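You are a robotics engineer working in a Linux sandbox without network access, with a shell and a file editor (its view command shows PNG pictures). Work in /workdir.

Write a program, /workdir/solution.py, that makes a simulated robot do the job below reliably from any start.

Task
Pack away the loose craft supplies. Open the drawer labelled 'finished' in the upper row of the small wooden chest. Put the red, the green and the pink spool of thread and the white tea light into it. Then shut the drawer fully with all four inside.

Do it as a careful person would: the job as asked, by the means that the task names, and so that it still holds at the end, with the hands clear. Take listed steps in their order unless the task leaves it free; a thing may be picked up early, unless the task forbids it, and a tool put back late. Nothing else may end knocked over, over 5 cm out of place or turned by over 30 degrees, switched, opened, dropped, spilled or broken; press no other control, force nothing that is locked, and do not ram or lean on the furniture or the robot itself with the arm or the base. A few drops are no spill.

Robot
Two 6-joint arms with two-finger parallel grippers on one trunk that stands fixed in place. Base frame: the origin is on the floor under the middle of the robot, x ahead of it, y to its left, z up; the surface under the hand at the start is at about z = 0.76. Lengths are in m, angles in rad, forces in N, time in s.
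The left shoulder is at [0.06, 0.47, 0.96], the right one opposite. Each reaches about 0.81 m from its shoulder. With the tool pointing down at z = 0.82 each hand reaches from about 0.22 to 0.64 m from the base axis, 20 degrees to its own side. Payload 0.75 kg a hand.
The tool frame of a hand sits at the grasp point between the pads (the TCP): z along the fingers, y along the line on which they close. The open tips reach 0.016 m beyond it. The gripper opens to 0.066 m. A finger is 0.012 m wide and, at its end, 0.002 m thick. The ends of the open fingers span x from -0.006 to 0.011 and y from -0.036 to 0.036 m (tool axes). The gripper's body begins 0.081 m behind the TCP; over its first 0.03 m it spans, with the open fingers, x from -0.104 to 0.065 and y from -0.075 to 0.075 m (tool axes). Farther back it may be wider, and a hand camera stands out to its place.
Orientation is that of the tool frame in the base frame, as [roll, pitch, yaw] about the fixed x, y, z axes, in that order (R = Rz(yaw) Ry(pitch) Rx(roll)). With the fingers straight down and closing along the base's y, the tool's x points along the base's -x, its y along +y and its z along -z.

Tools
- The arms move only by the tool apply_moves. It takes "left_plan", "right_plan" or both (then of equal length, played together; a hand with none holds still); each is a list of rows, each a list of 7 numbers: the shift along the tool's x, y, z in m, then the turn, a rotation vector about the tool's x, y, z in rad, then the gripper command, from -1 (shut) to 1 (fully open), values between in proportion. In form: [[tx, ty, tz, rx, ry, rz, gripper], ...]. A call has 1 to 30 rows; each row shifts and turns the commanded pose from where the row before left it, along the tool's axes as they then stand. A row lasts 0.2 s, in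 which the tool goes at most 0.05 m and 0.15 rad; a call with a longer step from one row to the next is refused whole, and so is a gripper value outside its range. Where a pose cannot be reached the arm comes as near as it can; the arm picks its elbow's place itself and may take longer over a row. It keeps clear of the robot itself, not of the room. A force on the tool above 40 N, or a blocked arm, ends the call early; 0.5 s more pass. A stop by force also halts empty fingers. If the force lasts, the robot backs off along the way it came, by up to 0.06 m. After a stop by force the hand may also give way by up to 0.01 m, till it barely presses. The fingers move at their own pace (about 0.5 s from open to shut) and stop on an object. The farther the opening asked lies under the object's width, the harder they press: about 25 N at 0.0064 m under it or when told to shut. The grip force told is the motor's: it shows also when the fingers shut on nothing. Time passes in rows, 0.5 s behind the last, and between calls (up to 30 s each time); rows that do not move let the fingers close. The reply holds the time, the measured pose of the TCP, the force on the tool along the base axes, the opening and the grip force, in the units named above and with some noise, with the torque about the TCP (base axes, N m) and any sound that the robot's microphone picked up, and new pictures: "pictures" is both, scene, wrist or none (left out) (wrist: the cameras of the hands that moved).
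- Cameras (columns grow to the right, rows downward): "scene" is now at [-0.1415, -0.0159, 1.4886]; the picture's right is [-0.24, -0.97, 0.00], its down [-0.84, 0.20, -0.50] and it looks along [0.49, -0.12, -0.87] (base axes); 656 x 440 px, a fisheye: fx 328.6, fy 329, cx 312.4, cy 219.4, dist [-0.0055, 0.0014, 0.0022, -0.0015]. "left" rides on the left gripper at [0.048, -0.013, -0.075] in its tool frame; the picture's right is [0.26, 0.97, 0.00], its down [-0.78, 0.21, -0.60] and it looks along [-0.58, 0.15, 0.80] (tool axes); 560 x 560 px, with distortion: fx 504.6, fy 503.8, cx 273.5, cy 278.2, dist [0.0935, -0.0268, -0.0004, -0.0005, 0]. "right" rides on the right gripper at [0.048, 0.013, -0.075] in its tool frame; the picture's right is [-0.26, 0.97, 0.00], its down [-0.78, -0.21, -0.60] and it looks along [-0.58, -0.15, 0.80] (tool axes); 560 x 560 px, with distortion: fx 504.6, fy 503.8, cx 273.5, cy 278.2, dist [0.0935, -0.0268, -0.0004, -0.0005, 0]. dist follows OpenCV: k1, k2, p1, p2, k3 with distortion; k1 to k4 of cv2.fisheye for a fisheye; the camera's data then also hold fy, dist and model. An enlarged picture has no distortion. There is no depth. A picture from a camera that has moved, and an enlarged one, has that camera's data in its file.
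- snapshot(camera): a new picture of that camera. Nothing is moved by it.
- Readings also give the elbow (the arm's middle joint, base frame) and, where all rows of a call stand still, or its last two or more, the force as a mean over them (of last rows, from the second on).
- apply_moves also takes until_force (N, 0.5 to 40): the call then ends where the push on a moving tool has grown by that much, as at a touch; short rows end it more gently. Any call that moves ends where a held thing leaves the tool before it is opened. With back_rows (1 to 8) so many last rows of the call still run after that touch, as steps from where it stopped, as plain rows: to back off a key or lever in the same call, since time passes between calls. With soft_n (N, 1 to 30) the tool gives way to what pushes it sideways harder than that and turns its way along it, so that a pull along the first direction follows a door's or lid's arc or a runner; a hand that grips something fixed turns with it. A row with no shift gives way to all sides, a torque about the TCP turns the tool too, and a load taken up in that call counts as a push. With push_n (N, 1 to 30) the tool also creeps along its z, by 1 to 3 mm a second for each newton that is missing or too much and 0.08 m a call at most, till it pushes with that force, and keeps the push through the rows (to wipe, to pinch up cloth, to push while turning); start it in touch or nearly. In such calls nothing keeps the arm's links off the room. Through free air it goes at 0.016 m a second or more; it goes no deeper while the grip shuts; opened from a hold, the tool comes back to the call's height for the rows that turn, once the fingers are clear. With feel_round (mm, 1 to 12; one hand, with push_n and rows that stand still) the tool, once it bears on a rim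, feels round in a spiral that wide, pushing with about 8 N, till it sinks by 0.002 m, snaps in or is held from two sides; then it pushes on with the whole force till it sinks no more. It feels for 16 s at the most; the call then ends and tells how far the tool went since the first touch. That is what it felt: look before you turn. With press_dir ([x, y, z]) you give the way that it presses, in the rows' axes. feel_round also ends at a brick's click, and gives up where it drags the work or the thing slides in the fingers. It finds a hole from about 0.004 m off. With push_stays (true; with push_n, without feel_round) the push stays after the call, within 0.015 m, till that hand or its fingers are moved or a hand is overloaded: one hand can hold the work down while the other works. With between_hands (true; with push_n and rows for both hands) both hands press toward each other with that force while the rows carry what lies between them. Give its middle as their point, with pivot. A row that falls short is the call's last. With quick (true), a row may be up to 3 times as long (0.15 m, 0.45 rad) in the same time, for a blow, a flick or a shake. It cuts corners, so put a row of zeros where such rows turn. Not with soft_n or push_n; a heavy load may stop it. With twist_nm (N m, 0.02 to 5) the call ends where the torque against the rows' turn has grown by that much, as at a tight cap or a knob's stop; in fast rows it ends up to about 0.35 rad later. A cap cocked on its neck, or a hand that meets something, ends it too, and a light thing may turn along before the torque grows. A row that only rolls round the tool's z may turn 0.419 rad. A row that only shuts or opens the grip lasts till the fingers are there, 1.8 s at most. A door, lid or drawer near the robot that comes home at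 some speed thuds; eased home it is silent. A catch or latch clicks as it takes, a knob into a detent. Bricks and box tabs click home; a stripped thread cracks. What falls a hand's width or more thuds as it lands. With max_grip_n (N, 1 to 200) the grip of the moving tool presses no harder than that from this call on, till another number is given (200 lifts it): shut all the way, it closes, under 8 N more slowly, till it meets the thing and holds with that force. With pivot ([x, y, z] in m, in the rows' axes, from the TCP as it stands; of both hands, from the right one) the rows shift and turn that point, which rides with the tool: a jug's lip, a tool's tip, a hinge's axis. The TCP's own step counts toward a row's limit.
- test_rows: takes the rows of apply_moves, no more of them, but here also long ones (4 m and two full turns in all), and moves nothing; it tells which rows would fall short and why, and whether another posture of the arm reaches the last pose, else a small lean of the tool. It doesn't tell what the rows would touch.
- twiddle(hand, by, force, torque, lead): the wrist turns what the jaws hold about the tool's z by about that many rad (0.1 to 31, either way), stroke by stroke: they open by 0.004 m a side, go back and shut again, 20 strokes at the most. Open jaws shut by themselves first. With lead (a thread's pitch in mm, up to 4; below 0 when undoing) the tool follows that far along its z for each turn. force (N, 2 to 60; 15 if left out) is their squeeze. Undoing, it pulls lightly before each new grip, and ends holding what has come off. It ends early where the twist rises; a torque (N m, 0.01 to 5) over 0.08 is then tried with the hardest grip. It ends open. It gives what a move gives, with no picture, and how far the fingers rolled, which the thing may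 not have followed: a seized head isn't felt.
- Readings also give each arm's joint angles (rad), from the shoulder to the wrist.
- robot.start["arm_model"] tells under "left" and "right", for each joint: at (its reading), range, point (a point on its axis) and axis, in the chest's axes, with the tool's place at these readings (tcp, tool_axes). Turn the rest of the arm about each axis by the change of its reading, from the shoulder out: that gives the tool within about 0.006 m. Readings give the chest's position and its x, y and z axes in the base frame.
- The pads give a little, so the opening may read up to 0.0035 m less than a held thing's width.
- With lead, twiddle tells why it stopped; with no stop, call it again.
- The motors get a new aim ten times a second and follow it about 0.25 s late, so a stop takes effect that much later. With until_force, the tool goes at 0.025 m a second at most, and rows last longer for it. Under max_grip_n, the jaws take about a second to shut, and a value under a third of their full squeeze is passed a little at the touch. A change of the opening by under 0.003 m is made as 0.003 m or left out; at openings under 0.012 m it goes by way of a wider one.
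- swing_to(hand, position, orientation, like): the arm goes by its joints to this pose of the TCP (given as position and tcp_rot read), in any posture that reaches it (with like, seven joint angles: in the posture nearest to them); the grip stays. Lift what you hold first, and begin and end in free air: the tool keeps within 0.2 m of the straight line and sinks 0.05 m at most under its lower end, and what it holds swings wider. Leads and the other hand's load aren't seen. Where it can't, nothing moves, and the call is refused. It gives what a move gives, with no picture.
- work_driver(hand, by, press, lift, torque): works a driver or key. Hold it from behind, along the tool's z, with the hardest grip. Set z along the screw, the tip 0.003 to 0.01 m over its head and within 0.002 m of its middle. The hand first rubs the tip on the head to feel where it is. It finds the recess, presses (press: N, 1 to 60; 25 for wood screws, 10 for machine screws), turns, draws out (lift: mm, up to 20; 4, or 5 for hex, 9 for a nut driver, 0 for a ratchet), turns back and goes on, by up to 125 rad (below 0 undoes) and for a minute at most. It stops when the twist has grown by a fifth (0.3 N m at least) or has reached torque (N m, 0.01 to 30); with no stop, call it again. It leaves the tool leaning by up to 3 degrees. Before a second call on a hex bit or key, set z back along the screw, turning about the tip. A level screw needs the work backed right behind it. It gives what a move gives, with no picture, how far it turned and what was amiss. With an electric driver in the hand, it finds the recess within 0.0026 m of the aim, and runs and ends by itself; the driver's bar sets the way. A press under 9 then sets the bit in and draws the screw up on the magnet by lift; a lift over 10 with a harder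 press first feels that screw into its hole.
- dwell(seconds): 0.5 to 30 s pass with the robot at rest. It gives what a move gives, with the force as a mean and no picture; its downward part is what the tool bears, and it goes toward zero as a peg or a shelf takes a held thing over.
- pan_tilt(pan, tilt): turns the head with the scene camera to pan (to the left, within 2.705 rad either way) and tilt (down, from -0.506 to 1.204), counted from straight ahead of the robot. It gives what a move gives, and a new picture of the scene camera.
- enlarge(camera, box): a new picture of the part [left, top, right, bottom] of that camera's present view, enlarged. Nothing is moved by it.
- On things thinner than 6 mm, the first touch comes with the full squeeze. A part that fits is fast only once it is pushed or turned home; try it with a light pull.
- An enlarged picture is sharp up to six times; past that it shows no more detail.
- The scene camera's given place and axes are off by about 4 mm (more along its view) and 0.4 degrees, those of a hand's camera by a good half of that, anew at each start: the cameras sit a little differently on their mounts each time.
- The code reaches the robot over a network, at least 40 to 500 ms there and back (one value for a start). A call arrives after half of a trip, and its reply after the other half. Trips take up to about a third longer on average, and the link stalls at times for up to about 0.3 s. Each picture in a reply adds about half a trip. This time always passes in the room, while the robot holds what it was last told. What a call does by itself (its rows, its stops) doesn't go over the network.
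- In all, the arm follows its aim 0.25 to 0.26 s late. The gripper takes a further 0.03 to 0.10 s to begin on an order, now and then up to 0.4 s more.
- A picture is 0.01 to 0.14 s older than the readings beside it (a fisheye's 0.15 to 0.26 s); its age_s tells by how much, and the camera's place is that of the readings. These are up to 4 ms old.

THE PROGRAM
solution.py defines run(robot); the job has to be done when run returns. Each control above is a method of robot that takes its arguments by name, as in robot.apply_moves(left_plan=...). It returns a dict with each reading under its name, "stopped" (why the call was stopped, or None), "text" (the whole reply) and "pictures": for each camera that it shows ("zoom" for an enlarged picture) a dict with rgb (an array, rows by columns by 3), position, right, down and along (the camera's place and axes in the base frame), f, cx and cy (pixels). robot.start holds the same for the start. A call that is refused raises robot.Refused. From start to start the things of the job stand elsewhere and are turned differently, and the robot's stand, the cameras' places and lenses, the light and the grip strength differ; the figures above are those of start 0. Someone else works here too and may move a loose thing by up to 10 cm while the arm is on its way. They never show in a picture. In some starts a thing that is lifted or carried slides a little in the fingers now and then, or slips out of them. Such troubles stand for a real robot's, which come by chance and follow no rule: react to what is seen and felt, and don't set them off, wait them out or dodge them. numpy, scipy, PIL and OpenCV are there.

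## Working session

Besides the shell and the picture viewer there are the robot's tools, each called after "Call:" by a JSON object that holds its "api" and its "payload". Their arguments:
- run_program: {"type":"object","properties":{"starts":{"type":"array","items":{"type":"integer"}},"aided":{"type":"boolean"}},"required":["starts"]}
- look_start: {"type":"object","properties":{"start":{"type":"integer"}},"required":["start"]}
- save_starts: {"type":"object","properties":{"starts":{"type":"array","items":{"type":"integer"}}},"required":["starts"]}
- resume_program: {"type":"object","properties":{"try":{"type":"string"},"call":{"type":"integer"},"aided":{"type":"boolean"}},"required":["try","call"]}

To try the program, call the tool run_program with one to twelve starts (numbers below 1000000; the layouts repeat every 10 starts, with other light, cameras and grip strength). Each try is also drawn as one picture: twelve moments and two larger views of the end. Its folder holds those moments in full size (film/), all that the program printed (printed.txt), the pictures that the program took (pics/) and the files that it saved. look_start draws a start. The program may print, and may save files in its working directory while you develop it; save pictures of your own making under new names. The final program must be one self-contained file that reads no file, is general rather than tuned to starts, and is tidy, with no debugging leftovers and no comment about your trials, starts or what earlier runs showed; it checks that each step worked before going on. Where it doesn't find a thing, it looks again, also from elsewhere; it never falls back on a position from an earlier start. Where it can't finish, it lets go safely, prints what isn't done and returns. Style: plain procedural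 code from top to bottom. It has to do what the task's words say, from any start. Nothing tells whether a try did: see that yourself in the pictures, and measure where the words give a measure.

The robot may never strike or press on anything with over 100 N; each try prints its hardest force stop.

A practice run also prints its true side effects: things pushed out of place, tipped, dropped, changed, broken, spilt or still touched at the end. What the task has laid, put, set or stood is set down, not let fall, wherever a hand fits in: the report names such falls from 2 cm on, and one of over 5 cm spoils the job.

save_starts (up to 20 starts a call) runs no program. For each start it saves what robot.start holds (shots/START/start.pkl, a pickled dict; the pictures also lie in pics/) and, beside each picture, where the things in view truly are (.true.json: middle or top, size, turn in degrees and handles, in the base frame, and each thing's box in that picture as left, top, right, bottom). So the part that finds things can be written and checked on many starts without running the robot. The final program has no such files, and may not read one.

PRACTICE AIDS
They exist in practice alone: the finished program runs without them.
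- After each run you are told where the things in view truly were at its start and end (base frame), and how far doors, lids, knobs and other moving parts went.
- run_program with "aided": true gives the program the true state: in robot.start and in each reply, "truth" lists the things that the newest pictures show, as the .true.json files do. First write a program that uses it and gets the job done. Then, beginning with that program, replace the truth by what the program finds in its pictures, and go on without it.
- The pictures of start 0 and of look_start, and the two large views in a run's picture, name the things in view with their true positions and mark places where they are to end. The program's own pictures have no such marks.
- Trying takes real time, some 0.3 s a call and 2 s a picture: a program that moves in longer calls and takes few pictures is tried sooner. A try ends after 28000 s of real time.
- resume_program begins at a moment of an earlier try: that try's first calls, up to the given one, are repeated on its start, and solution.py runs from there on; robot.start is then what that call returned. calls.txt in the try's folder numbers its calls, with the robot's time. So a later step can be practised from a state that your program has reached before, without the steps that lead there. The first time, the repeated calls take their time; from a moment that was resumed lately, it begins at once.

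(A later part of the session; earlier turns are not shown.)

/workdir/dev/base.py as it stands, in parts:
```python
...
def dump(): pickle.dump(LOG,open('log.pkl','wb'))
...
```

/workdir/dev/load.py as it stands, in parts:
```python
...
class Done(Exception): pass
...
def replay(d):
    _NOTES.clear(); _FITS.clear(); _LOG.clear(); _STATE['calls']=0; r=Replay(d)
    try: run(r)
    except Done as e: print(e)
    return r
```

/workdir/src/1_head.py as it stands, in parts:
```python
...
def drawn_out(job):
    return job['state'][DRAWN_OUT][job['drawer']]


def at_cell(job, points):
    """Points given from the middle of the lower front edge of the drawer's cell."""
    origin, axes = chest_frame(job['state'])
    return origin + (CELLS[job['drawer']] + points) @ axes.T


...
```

```bash
cd /workdir; cat dev/wp.py dev/load.py; grep -v -e '    survey' runs/015_start302/notes.txt | awk -F'[][]' '{split($2,a," "); if (a[1]>=104 && a[1]<=165) print}' | cut -c1-175
```

```text
# wrist pictures of a run: wp.py rundir from to [size cols]; prints truth
import sys,pickle,cv2,numpy as np
d,a,b=sys.argv[1],int(sys.argv[2]),int(sys.argv[3]); size=int(sys.argv[4]) if len(sys.argv)>4 else 330; cols=int(sys.argv[5]) if len(sys.argv)>5 else 4
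L=pickle.load(open(d+'/log.pkl','rb')); ims=[]
for i,(m,kw,o) in enumerate(L):
    if a<=i<=b:
        for k,p in (o.get('pictures') or {}).items():
            if k in('left','right') or (k=='zoom' and len(sys.argv)>6):
                im=cv2.resize(p['rgb'][...,::-1],(size,size),interpolation=cv2.INTER_AREA); im=im[::-1,::-1].copy() if k!='zoom' else im
                cv2.putText(im,str(i),(5,22),0,0.7,(0,255,255),2); ims.append(im)
                print(i,'; '.join(f"{t['name'][:6]} {np.round(np.array(t['centre'])*1000).astype(int).tolist()}"+(f" t{t['tilt']}" if 'tilt' in t else '')+(f" now{t['now']}" if 'now' in t else '') for t in o.get('truth',[]) if t['name'] in('thread spool','tea light','finished drawer','findings chest')))
ims+=[np.zeros_like(ims[0])]*(-len(ims)%cols); cv2.imwrite('view/a.png',np.vstack([np.hstack(ims[i:i+cols]) for i in range(0,len(ims),cols)]))
# exec this for offline work: program + dev helpers
import glob,os,pickle,sys,time
os.environ['REPLAY']='1'
exec(compile(''.join(open(f).read() for f in sorted(glob.glob('/workdir/src/[0-9]*.py')))+open('/workdir/dev/devlib.py').read(),'prog','exec'))
def draw_fit(f,size=None):
    n,rgb,hid,loops,pts,found,hit=f; im=rgb[...,::-1].copy(); im[hid>0]=im[hid>0]*0.7+[50,0,0]
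    for q in loops.reshape(-1,2): cv2.circle(im,tuple(np.int32(np.clip(q,-1e4,1e4)*16)),12,(255,128,0),-1,cv2.LINE_AA,4)
    for q,g,h in zip(pts,found,hit):
        if g: cv2.circle(im,tuple(np.int32(q*16)),20,(0,255,0) if h else (0,0,255),-1,cv2.LINE_AA,4)
    cv2.putText(im,str(n),(5,25),0,0.8,(0,255,255),2)
    return cv2.resize(im,(size,size),interpolation=cv2.INTER_AREA) if size else im
def sheet(ims,cols,out='view/a.png'):
    ims=list(ims); ims+=[np.zeros_like(ims[0])]*(-len(ims)%cols); cv2.imwrite(out,np.vstack([np.hstack(ims[i:i+cols]) for i in range(0,len(ims),cols)]))
class Done(Exception): pass
class Replay:
    Refused=ValueError
    def __init__(s,d): s.L=pickle.load(open(d+'/log.pkl','rb')); s.start=s.L[0][2]; s.i=0
    def __getattr__(s,name):
        def call(**kw):
            s.i+=1
            if s.i>=len(s.L) or s.L[s.i][0]!=name or ('pictures' in kw)!=('pictures' in s.L[s.i][1]): raise Done(f'diverged at {s.i}')
            return s.L[s.i][2]
        return call
def replay(d):
    _NOTES.clear(); _FITS.clear(); _LOG.clear(); _STATE['calls']=0; r=Replay(d)
    try: run(r)
    except Done as e: print(e)
    return r
[104 t=186] front right 100 0.95 look [-0.2  0.   0.  -0.2 -0.   0.1] out [120.6   1.3   1.6  -0.1  -0.2  -0.3]
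[105 t=189]    move r [0.348 0.057 0.898] err [-0.1 -1.2  1.1] rot 0.3 F 22 gap 0.066 q5 1.002
[106 t=190] front right 128 0.87 look [-0.4  0.2  0.6 -0.2 -0.5  0.1] out [120.6   1.3   1.6  -0.1  -0.3  -0.2]
[107 t=193]    move r [ 0.359 -0.012  0.987] err [ 0.2  0.8 -1.5] rot 0.4 F 24 gap 0.066 q5 1.487
[108 t=194] front right 90 0.96 look [ 0.2  0.4 -0.5 -1.   0.3 -0.7] out [120.4   1.3   1.6  -0.1  -0.2  -0.2]
[108 t=194] calibrated right 4 [ 0.5  0.1 -0.2 -0.9 -1.7 -1.8] [-3.   1.3  1.2]
[108 t=194] fetch green spool right [ 0.434 -0.121  0.785]
[110 t=199]    move r [ 0.356 -0.083  0.828] err [1.3 1.4 3.7] rot 0.4 F 16 gap 0.0521 q5 1.227
[111 t=200]   match green [ 0.4506 -0.1295  0.7741] az-0.01 22 0.61 f0.09 (15 0.42)
[111 t=200] not where expected green spool 0 None
[112 t=201]    move r [ 0.356 -0.083  0.828] err [-1.2 -1.2 -1.3] rot 0.5 F 7 gap 0.0521 q5 1.218
[113 t=207]    move r [ 0.3  -0.45  1.12] err [-1.  -0.8 -4.3] rot 0.9 F 14 gap 0.0521 q5 1.691
[114 t=207] front None 210 0.89 look [0. 0. 0. 0. 0. 0.] out [120.4   1.3   1.6  -0.1  -0.2  -0.2]
[115 t=207] fetch green spool right [ 0.436 -0.122  0.784]
[117 t=216]    move r [ 0.357 -0.083  0.828] err [ 4.4 -5.6 -1.7] rot 1.0 F 16 gap 0.0521 q5 1.213
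[118 t=216]   match green [ 0.4429 -0.1251  0.7758] az-0.01 22 0.61 f0.08 (19 0.53)
[118 t=216] not where expected green spool 0 None
[119 t=218]    move r [ 0.357 -0.083  0.828] err [-0.2 -0.9 -2.7] rot 0.5 F 9 gap 0.0521 q5 1.215
[120 t=224]    move r [ 0.3  -0.45  1.12] err [ 0.1 -2.2 -3.3] rot 1.2 F 13 gap 0.0521 q5 1.695
[121 t=224] front None 211 0.89 look [0. 0. 0. 0. 0. 0.] out [120.3   1.3   1.6  -0.1  -0.2  -0.2]
[122 t=224] fetch green spool right [ 0.437 -0.122  0.785]
[124 t=232]    move r [ 0.364 -0.086  0.839] err [ 2.7 -4.1 -2.6] rot 0.9 F 17 gap 0.0521 q5 1.152
[125 t=233]   match green [ 0.443  -0.1262  0.7756] az-0.01 33 0.92 f0.47 (32 0.89)
[125 t=233]   truth sight green err [ 1.  -2.9  0.3]  tilt 90 true 90
[126 t=235]    move r [ 0.41  -0.112  0.809] err [-0.7  1.2  0.1] rot 0.3 F 5 gap 0.0521 q5 1.047
[127 t=236]   match green [ 0.4417 -0.1251  0.7765] az-0.01 30 0.83 f0.28 (30 0.83)
[127 t=236]   truth sight green err [-0.3 -1.8  1.1]  tilt 89 true 90
[128 t=238]    move r [ 0.438 -0.124  0.786] err [-0.5  0.1 -0.5] rot 0.6 F 16 gap 0.0521 q5 0.986
[129 t=239]   match green [ 0.443  -0.1258  0.776 ] az-0.01 19 0.53 f0.12 (12 0.33)
[130 t=242] bad grip 0.0158
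[132 t=246]    move r [ 0.364 -0.086  0.839] err [-0.9 -2.5 -1.2] rot 0.7 F 8 gap 0.0521 q5 1.152
[133 t=252]    move r [ 0.3  -0.45  1.12] err [-2.4 -1.4 -3.9] rot 1.2 F 14 gap 0.0521 q5 1.695
[134 t=252] front None 211 0.89 look [0. 0. 0. 0. 0. 0.] out [120.3   1.3   1.6  -0.   -0.2  -0.1]
[135 t=252] fetch green spool right [ 0.437 -0.12   0.784]
[137 t=261]    move r [ 0.365 -0.083  0.839] err [ 3.1 -6.3 -1.7] rot 1.3 F 17 gap 0.0521 q5 1.169
[138 t=262]   match green [ 0.4418 -0.123   0.7756] az-0.01 33 0.92 f0.47 (14 0.39)
[138 t=262]   truth sight green err [-0.2 -1.6  0.3]  tilt 90 true 90
[139 t=264]    move r [ 0.408 -0.108  0.809] err [-0.4  1.6 -2. ] rot 0.2 F 6 gap 0.0521 q5 1.056
[140 t=265]    move r [ 0.408 -0.108  0.809] err [ 0.3 -0.1 -1.9] rot 0.3 F 17 gap 0.0521 q5 1.054
[141 t=266]   match green [ 0.44   -0.1229  0.7758] az-0.01 31 0.86 f0.26 (30 0.83)
[141 t=266]   truth sight green err [-2.  -1.6  0.5]  tilt 90 true 90
[142 t=268]    move r [ 0.436 -0.121  0.785] err [-1.   2.7  2.5] rot 0.3 F 18 gap 0.0521 q5 0.998
[143 t=268]    move r [ 0.436 -0.121  0.785] err [ 0.3  0.6 -0.2] rot 0.2 F 5 gap 0.0521 q5 0.99
[144 t=269]   match green [ 0.4469 -0.1268  0.775 ] az0.00 17 0.47 f0.18 (13 0.36)
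[146 t=274]    move r [ 0.427 -0.118  0.809] err [ 0.4 -2.8 -1.7] rot 0.6 F 20 gap 0.0218 q5 1.03
[147 t=274]   truth load green err [-3.1 -1.4 -0.2] [ 1.8 -2.5 -1.3] tilt 90 true 90
[147 t=274]   match green [-0.0052  0.0004  0.0124] az-0.78 12 0.46 f0.69 (10 0.42)
[147 t=274] load not made out
[148 t=279]    move r [ 0.306 -0.183  0.823] err [-0.1  0.6 -0. ] rot 0.5 F 17 gap 0.0218 q5 1.182
[149 t=282]    move r [ 0.347 -0.115  0.814] err [1.  0.1 2.8] rot 0.4 F 23 gap 0.0218 q5 1.716
[150 t=283]   truth load green err [ 0.1 -1.7  1.6] [ 2.3  0.3 -0.2] tilt 8 true 172
[150 t=283]   match green [-0.0099  0.0003  0.02  ] az-0.79 11 0.50 f0.40 (6 0.30)
[150 t=283] load not made out
[151 t=285]    move r [ 0.347 -0.115  0.792] err [0.1 0.6 0.1] rot 0.3 F 12 gap 0.0218 q5 1.682
[152 t=287]    move r [ 0.347 -0.115  0.788] err [0.6 1.5 2.3] rot 0.5 F 9 gap 0.0211 q5 1.674
[153 t=288]    move r [ 0.347 -0.115  0.788] err [-1.2 -0.9 -0.4] rot 0.6 F 13 gap 0.0158 q5 1.686
[153 t=288] touch [-1.2 -0.9 -1.4]
[156 t=294]    move r [ 0.332 -0.073  0.872] err [ 1.9 -1.5  0.8] rot 0.4 F 30 gap 0.0518 q5 1.998
[157 t=300]    move r [ 0.3  -0.45  1.12] err [-1.5 -0.6 -4.2] rot 1.0 F 10 gap 0.0518 q5 1.696
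[158 t=300] front None 210 0.89 look [0. 0. 0. 0. 0. 0.] out [120.3   1.3   1.6  -0.   -0.2  -0.1]
[161 t=308]    move l [ 0.334 -0.055  0.874] err [  0.4   4.9 -11.7] rot 1.5 F 18 gap 0.0521 q5 0.677
[162 t=309]   match green [ 0.3486 -0.1239  0.7803] az1.00 36 1.00 f1.00 (11 0.31)
[162 t=309]   truth sight green err [ 0.7 -4.5 -2. ]  tilt 0 true 180
[163 t=312]    move l [ 0.344 -0.096  0.831] err [2.2 1.5 1.6] rot 0.2 F 22 gap 0.0521 q5 0.696
[164 t=313]    move l [ 0.344 -0.096  0.831] err [ 1.  -0.4 -0.7] rot 0.3 F 20 gap 0.0521 q5 0.689
[165 t=314]   match green [ 0.3489 -0.1234  0.7816] az1.00 36 1.00 f1.00 (12 0.33)
[165 t=314]   truth sight green err [ 1.  -4.  -0.7]  tilt 0 true 180
```

```bash
cd /workdir; python3 dev/wp.py runs/015_start302 108 160 300 5
```

```text
108 finish [492, 56, 891] now0.1199; thread [560, 53, 893] t0; thread [438, -127, 774] t90; thread [429, 230, 781] t0; tea li [389, 84, 772] t0; findin [639, 184, 860] t0
111 finish [492, 56, 891] now0.1199; thread [560, 53, 893] t0; thread [438, -127, 774] t90; thread [429, 230, 781] t0; tea li [389, 84, 772] t0; findin [639, 184, 860] t0
118 finish [492, 56, 891] now0.1199; thread [560, 53, 893] t0; thread [438, -127, 774] t90; thread [429, 230, 781] t0; tea li [389, 84, 772] t0; findin [639, 184, 860] t0
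125 finish [492, 56, 891] now0.1199; thread [560, 53, 893] t0; thread [438, -127, 774] t90; thread [429, 230, 781] t0; tea li [389, 84, 772] t0; findin [639, 184, 860] t0
127 finish [492, 56, 891] now0.1199; thread [560, 53, 893] t0; thread [438, -127, 774] t90; thread [429, 230, 781] t0; tea li [389, 84, 772] t0; findin [639, 184, 860] t0
129 finish [492, 56, 891] now0.1199; thread [560, 53, 893] t0; thread [438, -127, 774] t90; thread [429, 230, 781] t0; tea li [389, 84, 772] t0; findin [639, 184, 860] t0
138 finish [492, 56, 891] now0.1199; thread [560, 53, 893] t0; thread [438, -125, 774] t90; thread [429, 230, 781] t0; tea li [389, 84, 772] t0; findin [639, 184, 860] t0
141 finish [492, 56, 891] now0.1199; thread [560, 53, 893] t0; thread [438, -125, 774] t90; thread [429, 230, 781] t0; tea li [389, 84, 772] t0; findin [639, 184, 860] t0
144 finish [492, 56, 891] now0.1199; thread [560, 53, 893] t0; thread [438, -125, 774] t90; thread [429, 230, 781] t0; tea li [389, 84, 772] t0; findin [639, 184, 860] t0
147 finish [492, 56, 891] now0.1199; thread [560, 53, 893] t0; thread [429, -124, 799] t90; thread [429, 230, 781] t0; tea li [389, 84, 772] t0; findin [639, 184, 860] t0
150 finish [492, 56, 891] now0.1199; thread [560, 53, 893] t0; thread [346, -123, 809] t172; thread [429, 230, 781] t0; tea li [389, 84, 772] t0; findin [639, 184, 860] t0
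```

View /workdir/view/a.png

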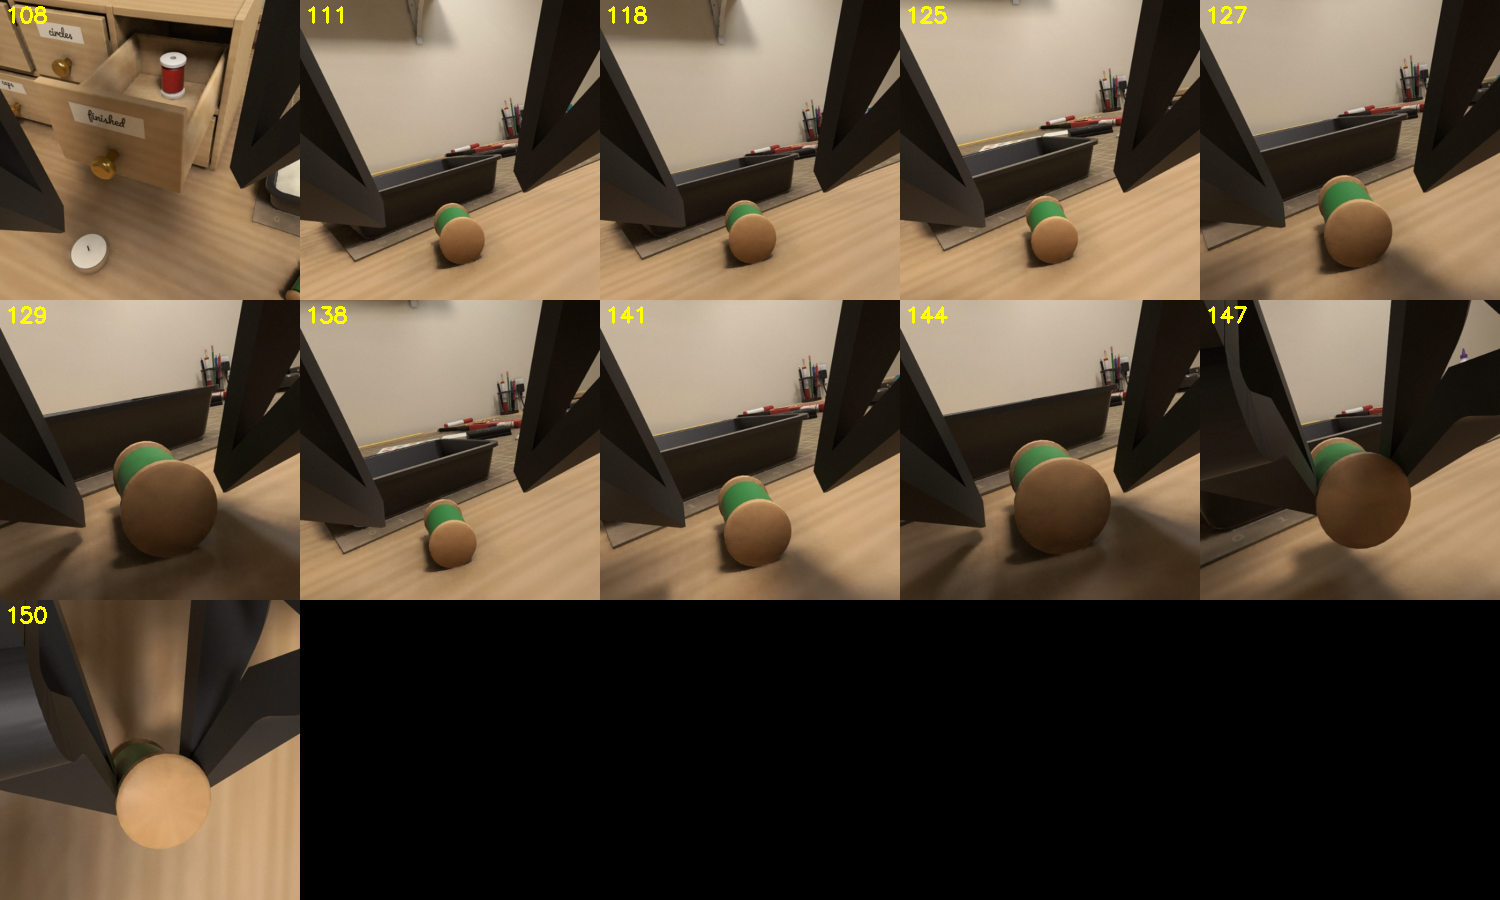

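```bash
cd /workdir; cat > /tmp/sl.py <<'E'
import sys,re,glob,numpy as np
rows=[]
for d in sorted(glob.glob('runs/01[234]_*')):
    try: lines=open(d+'/notes.txt').read().splitlines()
    except Exception: continue
    ep=[]
    for l in lines:
        m=re.search(r'truth load (.{5}) err \[(.*?)\] \[(.*?)\] tilt (\d+) true (\d+)',l)
        if m: ep.append((m.group(1),np.array(m.group(3).split(),float),int(m.group(4)),int(m.group(5)),l[:5]))
        if 'touch' in l and ep:
            if len(ep)>1:
                dd=ep[-1][1]-ep[0][1]; rows.append((np.hypot(dd[0],dd[2]),d[5:],ep[0][0],ep[0][4],np.round(dd,1),[(e[2],e[3]) for e in ep]))
            ep=[]
rows.sort(key=lambda r:-r[0]); print(len(rows),np.percentile([r[0] for r in rows],[50,90]))
for r in rows[:12]: print(*r[1:])
E
python3 /tmp/sl.py; grep -h -c slipped runs/01[2346]_*/printed.txt | tr '\n' ' '; grep -l slipped runs/01[2346]_*/printed.txt; head -c 1500 runs/016_start411/calls.txt; ls runs/016_start411
```

```text
104 [1.41589105 3.25480555]
014_start232 red s [ 50  [ 0.5 -1.  -6.4] [(0, 0), (12, 10), (8, 10), (2, 3)]
014_start232 green [ 96  [-0.2 -0.1 -4.8] [(0, 1), (4, 3), (3, 4), (4, 5)]
013_start53 white [244  [ 4.  -4.8 -1.7] [(1, 0), (7, 7), (9, 10)]
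013_start4 white [181  [ 3.7 -4.  -2. ] [(1, 0), (7, 7), (9, 8)]
014_start210 red s [ 48  [-1.3  0.9 -3.6] [(0, 1), (15, 17), (5, 7)]
014_start209 red s [ 51  [ 2.8  2.4 -2.4] [(0, 1), (12, 12), (4, 4)]
014_start143 white [218  [ 3.4 -2.7 -0.9] [(0, 0), (5, 6), (7, 8)]
014_start198 white [218  [-0.9  0.7 -3.4] [(0, 1), (6, 5), (5, 6), (7, 9)]
014_start81 pink  [197  [-1.7 -1.4 -3. ] [(0, 1), (0, 3)]
013_start5 green [ 98  [ 3.3 -0.8  0.9] [(1, 3), (8, 6), (5, 3)]
013_start42 green [ 99  [-2.9  1.4 -1.5] [(0, 0), (5, 4), (3, 3)]
014_start176 red s [ 61  [ 1.2  1.8 -3. ] [(1, 0), (15, 15), (8, 8)]
0 0 0 0 0 0 0 0 0 0 0 0 0 0 0 0 0 0 0 0 0 0 0 0 0 0 0 0 0 0 0 0 0 0 0 0 0 1 4.3 s apply_moves
2 5.8 s pan_tilt
3 6.2 s enlarge
4 7.9 s enlarge
5 8.3 s enlarge
6 8.7 s enlarge
7 9.1 s enlarge
8 9.4 s enlarge
9 9.9 s enlarge
10 11.4 s apply_moves
11 15.6 s apply_moves
12 16.5 s apply_moves
13 19.5 s apply_moves
14 20.4 s apply_moves
15 23.8 s apply_moves
16 24.7 s apply_moves
17 27.1 s apply_moves
18 28.0 s apply_moves
19 33.8 s apply_moves
20 34.0 s enlarge
21 34.5 s enlarge
22 36.7 s apply_moves
23 42.9 s apply_moves
24 43.8 s apply_moves
25 45.5 s apply_moves
26 47.2 s apply_moves
27 48.1 s apply_moves
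28 49.1 s apply_moves
29 51.1 s apply_moves
30 53.2 s apply_moves
31 58.1 s apply_moves
32 60.1 s apply_moves
33 61.4 s apply_moves
34 63.5 s apply_moves
35 64.8 s apply_moves
36 65.8 s apply_moves
37 71.9 s apply_moves
38 72.1 s enlarge
39 72.7 s enlarge
40 74.4 s apply_moves
41 80.0 s apply_moves
42 80.9 s apply_moves
43 83.6 s apply_moves
44 84.5 s apply_moves
45 87.8 s apply_moves
46 88.8 s apply_moves
47 91.4 s apply_moves
48 92.3 s apply_moves
49 94.0 s apply_moves
50 97.4 s apply_moves
51 98.4 s apply_moves
52 100.9 s apply_moves
53 101.8 s apply_moves
54 102.8 s apply_moves
55 104.7 s apply_moves
56 105.6 s apply_moves
57 108.9 s apply_moves
58 110.4 s apply_moves
59 111.3 s apply_moves
60 113.4 s apply_moves
61 114.4 s apply_moves
62 116.4 s apply_moves
63 118.0 s apply_moves
64 119.1 s apply_moves
65 121.2 s apply_moves
66 123.0 s apply_moves
67 126.0 s apply_moves
68 130.9 s apply_moves
69 131.1 s enlarge
70 131.6 s enlarge
71 133.5 s appcalls.txt
film
film.png
pics
printed.txt
solution.py
```

```bash
cd /workdir; grep -e 'load' -e touch -e reached -e 'way ' runs/014_start232/notes.txt | cut -c1-150; echo; grep -e 'load' -e touch runs/014_start210/notes.txt | cut -c1-150 | head -24
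```

```text
[ 50 t=101]   truth load red s err [ 1.1 -0.4 -1.4] [0.2 0.1 1.8] tilt 0 true 0
[ 50 t=101] load False [13.2  0.  19.2] [-0.4  0.6 -2. ] swing -0.03 34 0.97 0.0266
[ 50 t=101]   way red s [ 0.127 -0.005  0.    -0.009  0.835  0.047] [ 0.09 -0.    0.08  0.02  0.56  0.04] [18 17 16 14 13 12 11 11  8  7]
[ 56 t=113]   truth load red s err [-1.6 -1.4 -1.1] [ 2.  -1.4  0.2] tilt 12 true 10
[ 56 t=113] load True [13.2  0.  19.2] [-0.2  0.1 -4.8] swing -0.07 33 1.0 0.0258
[ 56 t=113] reached 0 of 10
[ 56 t=113]   way red s [ 0.126 -0.002  0.     0.004  0.82   0.015] [ 0.09 -0.    0.07  0.02  0.58  0.11] [17 16 15 13 12 11 11  8  7]
[ 59 t=117]   truth load red s err [-3.1 -1.   2.9] [ 1.  -1.4 -4. ] tilt 8 true 10
[ 59 t=117] load False [13.   0.  14.5] [ 0.3 -0.5 -1.2] swing -0.02 33 1.0 0.0258
[ 68 t=129]   truth load red s err [-3.5 -0.8  3.1] [ 0.7 -0.9 -4.6] tilt 2 true 3
[ 68 t=129] load False [13.   0.  14.5] [-0.7  0.5  2.8] swing 0.03 30 0.88 0.0258
[ 69 t=132] reached 9 of 9
[ 71 t=135] touch [0.9 0.2 1.9]
[ 96 t=182]   truth load green err [-1.5 -1.1 -1.5] [ 0.9 -1.8  1.2] tilt 0 true 1
[ 96 t=182] load False [ 9.5  0.  19.7] [-0.9  0.4 -1.3] swing -0.01 32 1.0 0.0252
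[ 96 t=182]   way green [ 0.096  0.005  0.    -0.014  0.475  0.023] [ 0.09  0.01  0.07 -0.03  0.46  0.03] [17 16 15 14 12 11  7]
[101 t=192]   truth load green err [-4.  -2.3 -0.2] [ 3.6 -2.4 -1.5] tilt 4 true 3
[101 t=192] load True [ 9.5  0.  19.7] [-1.2  0.6 -2.8] swing -0.03 30 1.0 0.0252
[101 t=192] reached 0 of 7
[101 t=192]   way green [ 0.095  0.006  0.    -0.115  0.438  0.005] [ 0.09  0.01  0.07 -0.13  0.44 -0.  ] [17 16 15 14 12 11  7]
[104 t=196]   truth load green err [-4.1 -2.   2.9] [ 2.3 -2.5 -4.3] tilt 3 true 4
[104 t=196] load False [ 8.3  0.  16.9] [-0.3  0.3  0.1] swing -0.01 30 0.97 0.0252
[113 t=207]   truth load green err [-2.4 -1.6  3. ] [ 0.7 -1.9 -3.6] tilt 4 true 5
[113 t=207] load False [ 8.3  0.  16.9] [-0.6  0.2  2.1] swing 0.01 31 0.97 0.0252
[114 t=209] reached 7 of 7
[116 t=213] touch [-1.5 -0.1  2.4]
[139 t=254]   truth load pink  err [-2.5 -0.8  1.9] [ 0.  -2.5 -2.2] tilt 1 true 0
[139 t=254] load False [ 9.7  0.  17.8] [-0.6  0.  -1.9] swing -0.02 30 1.0 0.0249
[139 t=254]   way pink  [ 0.08  -0.033  0.    -1.432  0.468 -0.097] [ 0.06 -0.02  0.07 -1.53  0.51 -0.02] [17 16 15 14 10  9  5]
[144 t=265]   truth load pink  err [-2.6 -0.2  0.8] [-0.5 -2.6 -0.7] tilt 3 true 3
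[144 t=265] load False [ 9.7  0.  17.8] [-0.5 -0.3 -1.2] swing -0.01 32 1.0 0.0249
[150 t=273]   truth load pink  err [-2.7  0.3  1.4] [-0.1 -2.5 -1.8] tilt 6 true 5
[150 t=273] load not made out
[152 t=276] reached 7 of 7
[154 t=279] touch [-0.1 -1.2  2.2]
[176 t=319]   truth load white err [-2.   1.6  0. ] [ 1.5 -1.5 -1.4] tilt 0 true 1
[176 t=319] load False [ 7.3 -0.  12.5] [ 0.3 -0.3  0.7] swing -0.0 29 1.0 0.0372
[178 t=322]   truth load white err [-1.1  0.9 -0. ] [ 0.8 -0.9 -0.7] tilt 0 true 0
[178 t=322] load False [ 7.3 -0.  12.5] [0.3 0.1 0.2] swing -0.0 28 0.97 0.0372
[181 t=328] touch [ 1.4 -0.5 -0.1]
[198 t=362]   truth load white err [-3.3  0.1 -0.7] [ 2.3 -2.4  0. ] tilt 1 true 1
[198 t=362] load False [ 5.8 -0.  14.9] [-1.  -0.1 -0.1] swing -0.01 32 1.0 0.0372
[198 t=362]   way white [ 0.049 -0.002  0.002 -0.121  0.21   0.015] [ 0.04 -0.    0.07 -0.17  0.18  0.08] [17 16 15 14 13 11  7]
[205 t=375]   truth load white err [-6.1 -2.2  1.1] [ 5.4 -3.3 -1.8] tilt 8 true 8
[205 t=375] load False [ 5.8 -0.  14.9] [-1.4 -0.1 -0.6] swing -0.02 27 0.84 0.0372
[215 t=387]   truth load white err [-5.1 -1.8  0.9] [ 4.6 -2.7 -1.3] tilt 10 true 10
[215 t=387] load False [ 5.8 -0.  14.9] [-1.7  0.2  0.2] swing -0.01 30 0.94 0.0372
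[216 t=390] reached 7 of 7
[217 t=391] touch [ 1.3  1.8 -1.1]

[ 48 t=98]   truth load red s err [-0.6 -1.9 -1.2] [-0.4 -0.8  2.1] tilt 0 true 1
[ 48 t=98] load True [14.7 -0.  17. ] [-2.3  0.3 -1.7] swing -0.05 33 1.0 0.0251
[ 53 t=108]   truth load red s err [-0.3  0.3  2.8] [-1.2 -0.3 -2.5] tilt 15 true 17
[ 53 t=108] load False [12.4  0.  15.3] [ 1.2  0.1 -3. ] swing -0.04 32 0.97 0.0251
[ 65 t=123]   truth load red s err [0.3 0.3 2.2] [-1.7  0.1 -1.5] tilt 5 true 7
[ 65 t=123] load False [12.4  0.  15.3] [0.4 0.8 0.7] swing 0.0 32 0.94 0.0248
[ 68 t=129] touch [1.1 0.4 1.7]
[ 91 t=172]   truth load green err [-1.6 -2.  -1.2] [-0.3 -2.3  1.5] tilt 1 true 0
[ 91 t=172] load False [ 9.5 -0.  17.9] [-0.9  0.3 -1.1] swing -0.01 31 1.0 0.0243
[100 t=187]   truth load green err [-0.9  0.1 -1.1] [1.3 0.2 0.6] tilt 10 true 10
[100 t=187] load False [ 9.5 -0.  17.9] [-0.3  0.2 -3.1] swing -0.03 29 1.0 0.0243
[110 t=199]   truth load green err [-1.1 -0.6 -0.2] [ 1.1 -0.7 -0.1] tilt 9 true 9
[110 t=199] load False [ 9.5 -0.  17.9] [-0.5  0.3 -2.1] swing -0.02 31 1.0 0.0243
[115 t=206] touch [ 0.7  0.2 -2.5]
[136 t=244]   truth load pink  err [-1.1 -0.2  1.5] [-0.3 -1.1 -1.5] tilt 0 true 1
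[136 t=244] load False [10.  -0.  18.7] [-0.1 -0.2 -1. ] swing -0.02 33 1.0 0.0251
[140 t=253]   truth load pink  err [-2.2 -0.4  2.3] [-1.5 -2.  -2.1] tilt 7 true 6
[140 t=253] load False [10.  -0.  18.7] [-0.8 -0.1 -0.8] swing -0.02 33 1.0 0.0251
[151 t=267]   truth load pink  err [-1.8 -0.8  1.7] [-1.4 -1.6 -1.5] tilt 11 true 10
[151 t=267] load False [10.  -0.  18.7] [-0.3  0.3 -1.3] swing -0.03 28 0.85 0.0251
[153 t=270] touch [ 0.7 -0.8 -1. ]
[174 t=307]   truth load white err [-3.5  0.9 -0.7] [ 3.2 -1.9 -0.2] tilt 1 true 1
[174 t=307] load False [ 6.7 -0.  14.7] [-1.1  0.4  0.4] swing -0.01 32 1.0 0.0373
[179 t=317]   truth load white err [-4.  -1.1 -0.1] [ 3.8 -1.5 -0.9] tilt 10 true 9
```

```bash
cd /workdir; python3 dev/wp.py runs/015_start314 80 125 300 5 | cut -c1-150; cp view/a.png view/b.png; grep -e match -e fetch runs/015_start314/notes.txt | tail -14 | cut -c1-140; python3 dev/wp.py runs/015_start306 90 135 300 5 | cut -c1-150
```

```text
82 finish [612, 56, 891] now-0.0; thread [488, 3, 774] t90; thread [337, -133, 781] t0; thread [391, 265, 781] t0; tea li [337, 243, 772] t0; findin [
89 finish [612, 56, 891] now-0.0; thread [488, 3, 774] t90; thread [337, -133, 781] t0; thread [391, 265, 781] t0; tea li [337, 243, 772] t0; findin [
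91 finish [612, 56, 891] now-0.0; thread [488, 3, 774] t90; thread [337, -133, 781] t0; thread [391, 265, 781] t0; tea li [337, 243, 772] t0; findin [
93 finish [612, 56, 891] now-0.0; thread [488, 3, 774] t90; thread [337, -133, 781] t0; thread [391, 265, 781] t0; tea li [337, 243, 772] t0; findin [
95 finish [612, 56, 891] now-0.0; thread [488, 3, 774] t90; thread [337, -133, 781] t0; thread [391, 265, 781] t0; tea li [337, 243, 772] t0; findin [
98 finish [612, 56, 891] now-0.0; thread [488, 3, 774] t90; thread [337, -133, 781] t0; thread [391, 265, 781] t0; tea li [337, 243, 772] t0; findin [
100 finish [612, 56, 891] now-0.0; thread [488, 3, 774] t90; thread [337, -133, 781] t0; thread [391, 265, 781] t0; tea li [337, 243, 772] t0; findin 
107 finish [612, 56, 891] now-0.0; thread [488, 3, 774] t90; thread [337, -133, 781] t0; thread [391, 265, 781] t0; tea li [337, 243, 772] t0; findin 
114 finish [612, 56, 891] now-0.0; thread [488, 3, 774] t90; thread [337, -133, 781] t0; thread [391, 265, 781] t0; tea li [337, 243, 772] t0; findin 
121 finish [612, 56, 891] now-0.0; thread [488, 3, 774] t90; thread [337, -133, 781] t0; thread [391, 265, 781] t0; tea li [337, 243, 772] t0; findin 
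[ 44 t=86]   match red s [0.4224 0.0064 0.7825] az1.00 36 1.00 f1.00 (36 1.00)
[ 46 t=89]   match red s [0.4217 0.0062 0.782 ] az1.00 36 1.00 f1.00 (36 1.00)
[ 48 t=92]   match red s [0.4244 0.0071 0.7818] az1.00 36 1.00 f1.00 (12 0.33)
[ 79 t=157] fetch red spool left [ 0.489 -0.003  0.783]
[ 82 t=168]   match red s [ 0.4946 -0.003   0.7735] az-0.00 24 0.67 f0.10 (20 0.56)
[ 95 t=197] fetch red spool right [ 0.489 -0.003  0.783]
[ 98 t=203]   match red s [0.4953 0.0018 0.775 ] az-0.00 26 0.72 f0.09 (21 0.58)
[100 t=206]   match red s [0.5012 0.0015 0.7729] az0.00 19 0.53 f0.11 (18 0.50)
[104 t=215] fetch red spool right [0.491 0.002 0.783]
[107 t=225]   match red s [0.4968 0.0014 0.7737] az-0.00 24 0.67 f0.10 (20 0.56)
[111 t=233] fetch red spool left [0.491 0.002 0.783]
[114 t=242]   match red s [ 0.4943 -0.0001  0.7756] az0.00 23 0.64 f0.09 (20 0.56)
[118 t=250] fetch red spool right [0.491 0.002 0.783]
[121 t=260]   match red s [0.4979 0.0019 0.7742] az-0.00 22 0.61 f0.10 (20 0.56)
93 finish [492, 106, 891] now0.1198; thread [560, 101, 893] t0; thread [460, 139, 893] t180; thread [449, 416, 781] t0; tea li [496, 262, 772] t0; fin
99 finish [492, 106, 891] now0.1198; thread [560, 101, 893] t0; thread [460, 139, 893] t180; thread [449, 416, 781] t0; tea li [496, 262, 772] t0; fin
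102 finish [492, 106, 891] now0.1198; thread [560, 101, 893] t0; thread [460, 139, 893] t180; thread [449, 416, 781] t0; tea li [496, 262, 772] t0; fi
104 finish [492, 106, 891] now0.1198; thread [560, 101, 893] t0; thread [460, 139, 893] t180; thread [449, 416, 781] t0; tea li [496, 262, 772] t0; fi
106 finish [492, 106, 891] now0.1198; thread [560, 101, 893] t0; thread [460, 139, 893] t180; thread [449, 416, 781] t0; tea li [496, 262, 772] t0; fi
110 finish [492, 106, 891] now0.1198; thread [560, 101, 893] t0; thread [460, 139, 893] t180; thread [449, 416, 781] t0; tea li [496, 262, 772] t0; fi
112 finish [492, 106, 891] now0.1198; thread [560, 101, 893] t0; thread [460, 139, 893] t180; thread [449, 416, 781] t0; tea li [496, 262, 772] t0; fi
114 finish [492, 106, 891] now0.1198; thread [560, 101, 893] t0; thread [460, 139, 893] t180; thread [449, 416, 781] t0; tea li [496, 262, 772] t0; fi
116 finish [492, 106, 891] now0.1198; thread [560, 101, 893] t0; thread [460, 139, 893] t180; thread [449, 416, 781] t0; tea li [496, 262, 772] t0; fi
118 finish [492, 106, 891] now0.1198; thread [560, 101, 893] t0; thread [460, 139, 893] t180; thread [449, 416, 781] t0; tea li [496, 262, 772] t0
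120 finish [492, 106, 891] now0.1198; thread [560, 101, 893] t0; thread [460, 139, 893] t180; thread [449, 416, 781] t0; tea li [496, 262, 772] t0
```

View /workdir/view/b.png

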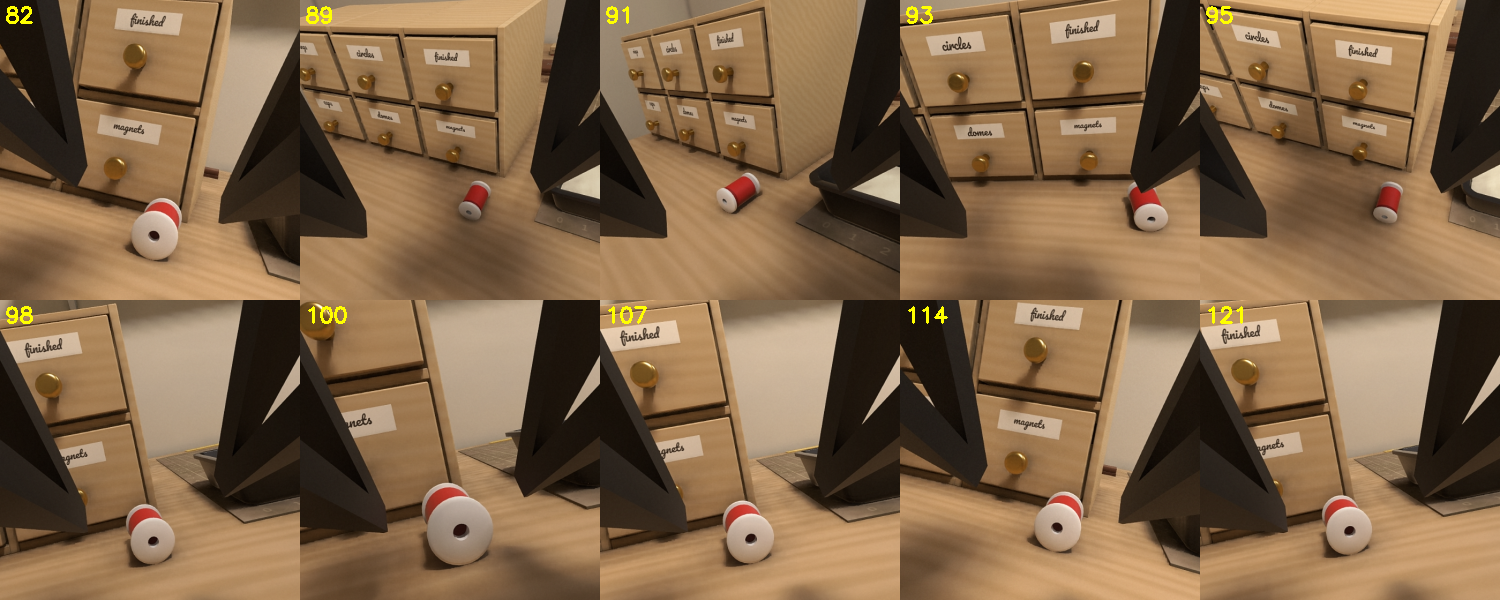

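View /workdir/view/a.png

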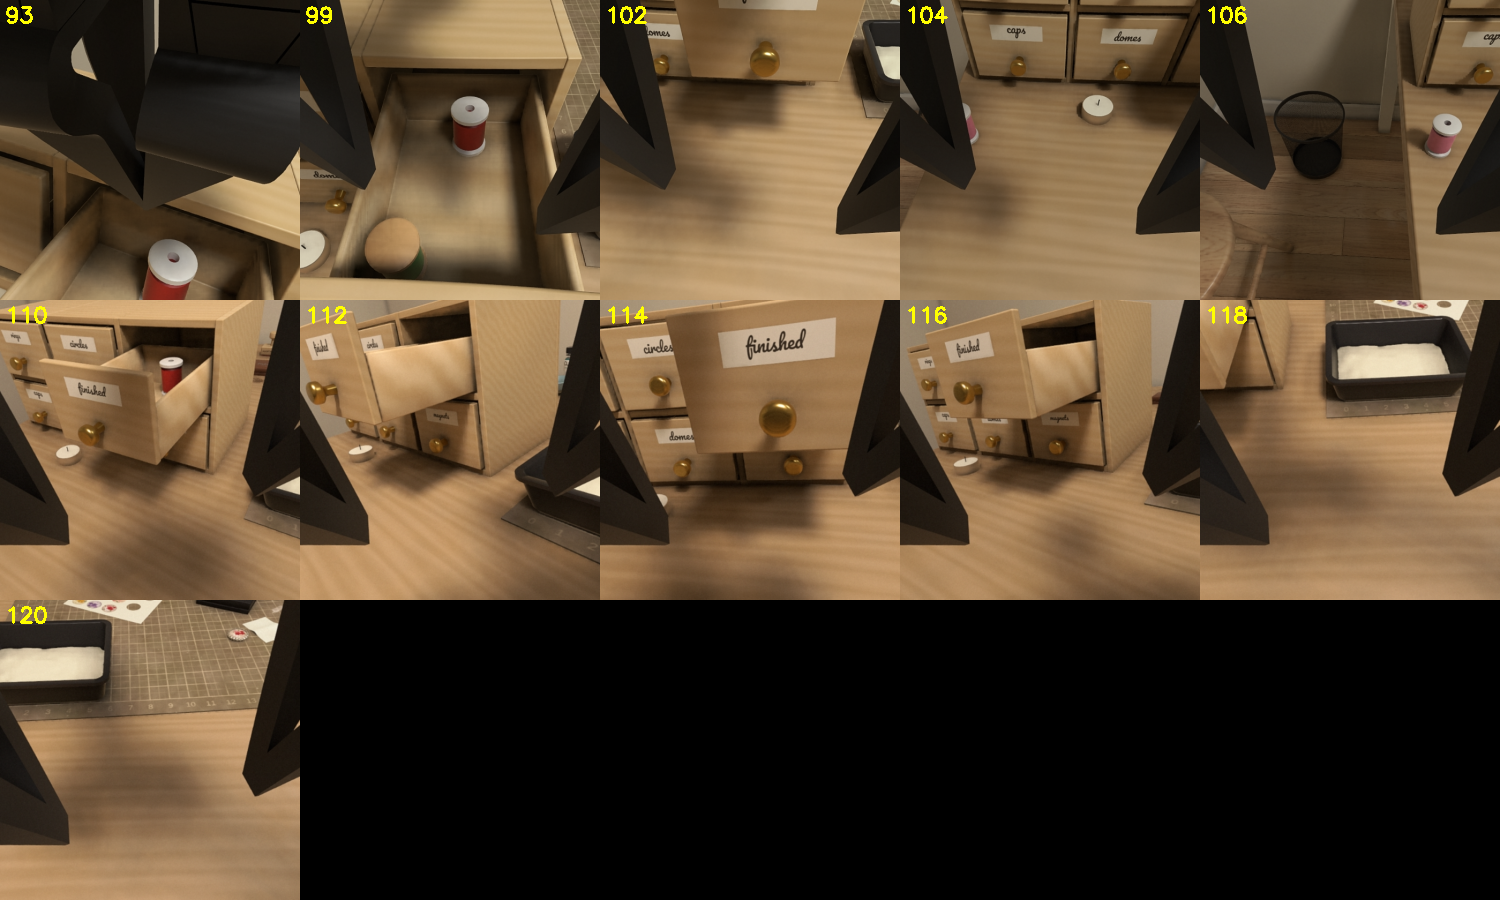

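```bash
cd /workdir; grep -v -e '    survey' -e front runs/015_start306/notes.txt | awk -F'[][]' '{split($2,a," "); if (a[1]>=91 && a[1]<=108) print}' | cut -c1-150
```

```text
[ 91 t=169]    move l [0.519 0.113 0.989] err [ 1.6 -0.1  0.1] rot 0.4 F 24 gap 0.025 q5 1.162
[ 91 t=169] ALERT drop green [0.52 0.11 0.99] 0 5
[ 92 t=171]    move l [0.519 0.113 0.989] err [-0.4 -0.  -0.3] rot 0.2 F 9 gap 0.016 q5 1.145
[ 93 t=172] reached 0 of 7
[ 94 t=177]    move l [0.3  0.45 1.12] err [ 0.5  1.2 -0.6] rot 0.8 F 8 gap 0.0 q5 1.632
[ 98 t=185]    move l [0.459 0.104 0.982] err [-0.3  0.9 -3.8] rot 1.1 F 28 gap 0.0659 q5 1.632
[ 99 t=186]   match red s [0.5554 0.0967 0.892 ] az1.00 36 1.00 f1.00 (13 0.36)
[ 99 t=186]   truth seen in drawer red s err [ 0.3 -1.8 -1.6]  tilt 0 true 0
[ 99 t=186]   match green [0.4526 0.1359 0.8937] az1.00 13 0.52 f-0.03
[ 99 t=186] in drawer [('red s', [0.127, -0.007, 0.035], 1.0)]
[100 t=189]    move l [0.416 0.121 1.004] err [ 1.8 -0.  -0.7] rot 0.0 F 20 gap 0.0659 q5 1.302
[101 t=191]    move l [0.298 0.105 0.931] err [ 1.   0.9 -2.1] rot 0.3 F 12 gap 0.0659 q5 1.18
[103 t=195]    move l [0.299 0.305 0.931] err [-3.  -0.9  2.5] rot 0.5 F 13 gap 0.0659 q5 1.061
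[105 t=199]    move l [0.3   0.505 0.931] err [ 1.6 -2.7 -0.5] rot 0.4 F 11 gap 0.0659 q5 1.052
[107 t=204]    move l [0.3  0.45 1.12] err [-0.2  2.3 -0.9] rot 0.4 F 12 gap 0.0659 q5 1.63
```

```bash
cd /workdir
cat > dev/jobs.py <<'E'
# jobs frozen at the first pick_up with the drawer open, for offline planning
exec(open('/workdir/dev/load.py').read())
import copy
jobs={}
_pu=pick_up
def pick_up(job,hand,name,grasp):
    if drawn_out(job)>0.1: raise Done('frozen')
    return _pu(job,hand,name,grasp)
for d in sys.argv[1:]:
    replay(d); job=_STATE['job']; job['robot']=None
    y=round(float(at_cell(job,np.zeros(3))[1]),3); print(d,y,drawn_out(job),{n[:5]:np.round(t['middle'],2).tolist() for n,t in job['things'].items()})
    jobs[d[-3:]]=job
pickle.dump(jobs,open('/workdir/keep/jobs.pkl','wb'))
E
python3 dev/jobs.py runs/014_start210 runs/014_start232 runs/014_start176 runs/014_start209 2>&1 | tail
```

```text
frozen
runs/014_start210 0.004 0.12017221954560993 {'red s': [0.31, -0.06, 0.78], 'green': [0.35, -0.11, 0.78], 'pink ': [0.37, 0.18, 0.78], 'white': [0.46, 0.26, 0.77]}
frozen
runs/014_start232 0.06 0.12047289982728851 {'red s': [0.41, -0.06, 0.78], 'green': [0.4, -0.12, 0.78], 'pink ': [0.43, 0.23, 0.78], 'white': [0.39, 0.09, 0.77]}
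frozen
runs/014_start176 0.11 0.12042683924039536 {'red s': [0.39, -0.12, 0.78], 'green': [0.36, 0.1, 0.78], 'pink ': [0.45, 0.42, 0.78], 'white': [0.49, 0.27, 0.77]}
frozen
runs/014_start209 0.011 0.12004436292768003 {'red s': [0.32, -0.08, 0.78], 'green': [0.37, -0.26, 0.78], 'pink ': [0.33, 0.24, 0.78], 'white': [0.36, 0.01, 0.77]}
```

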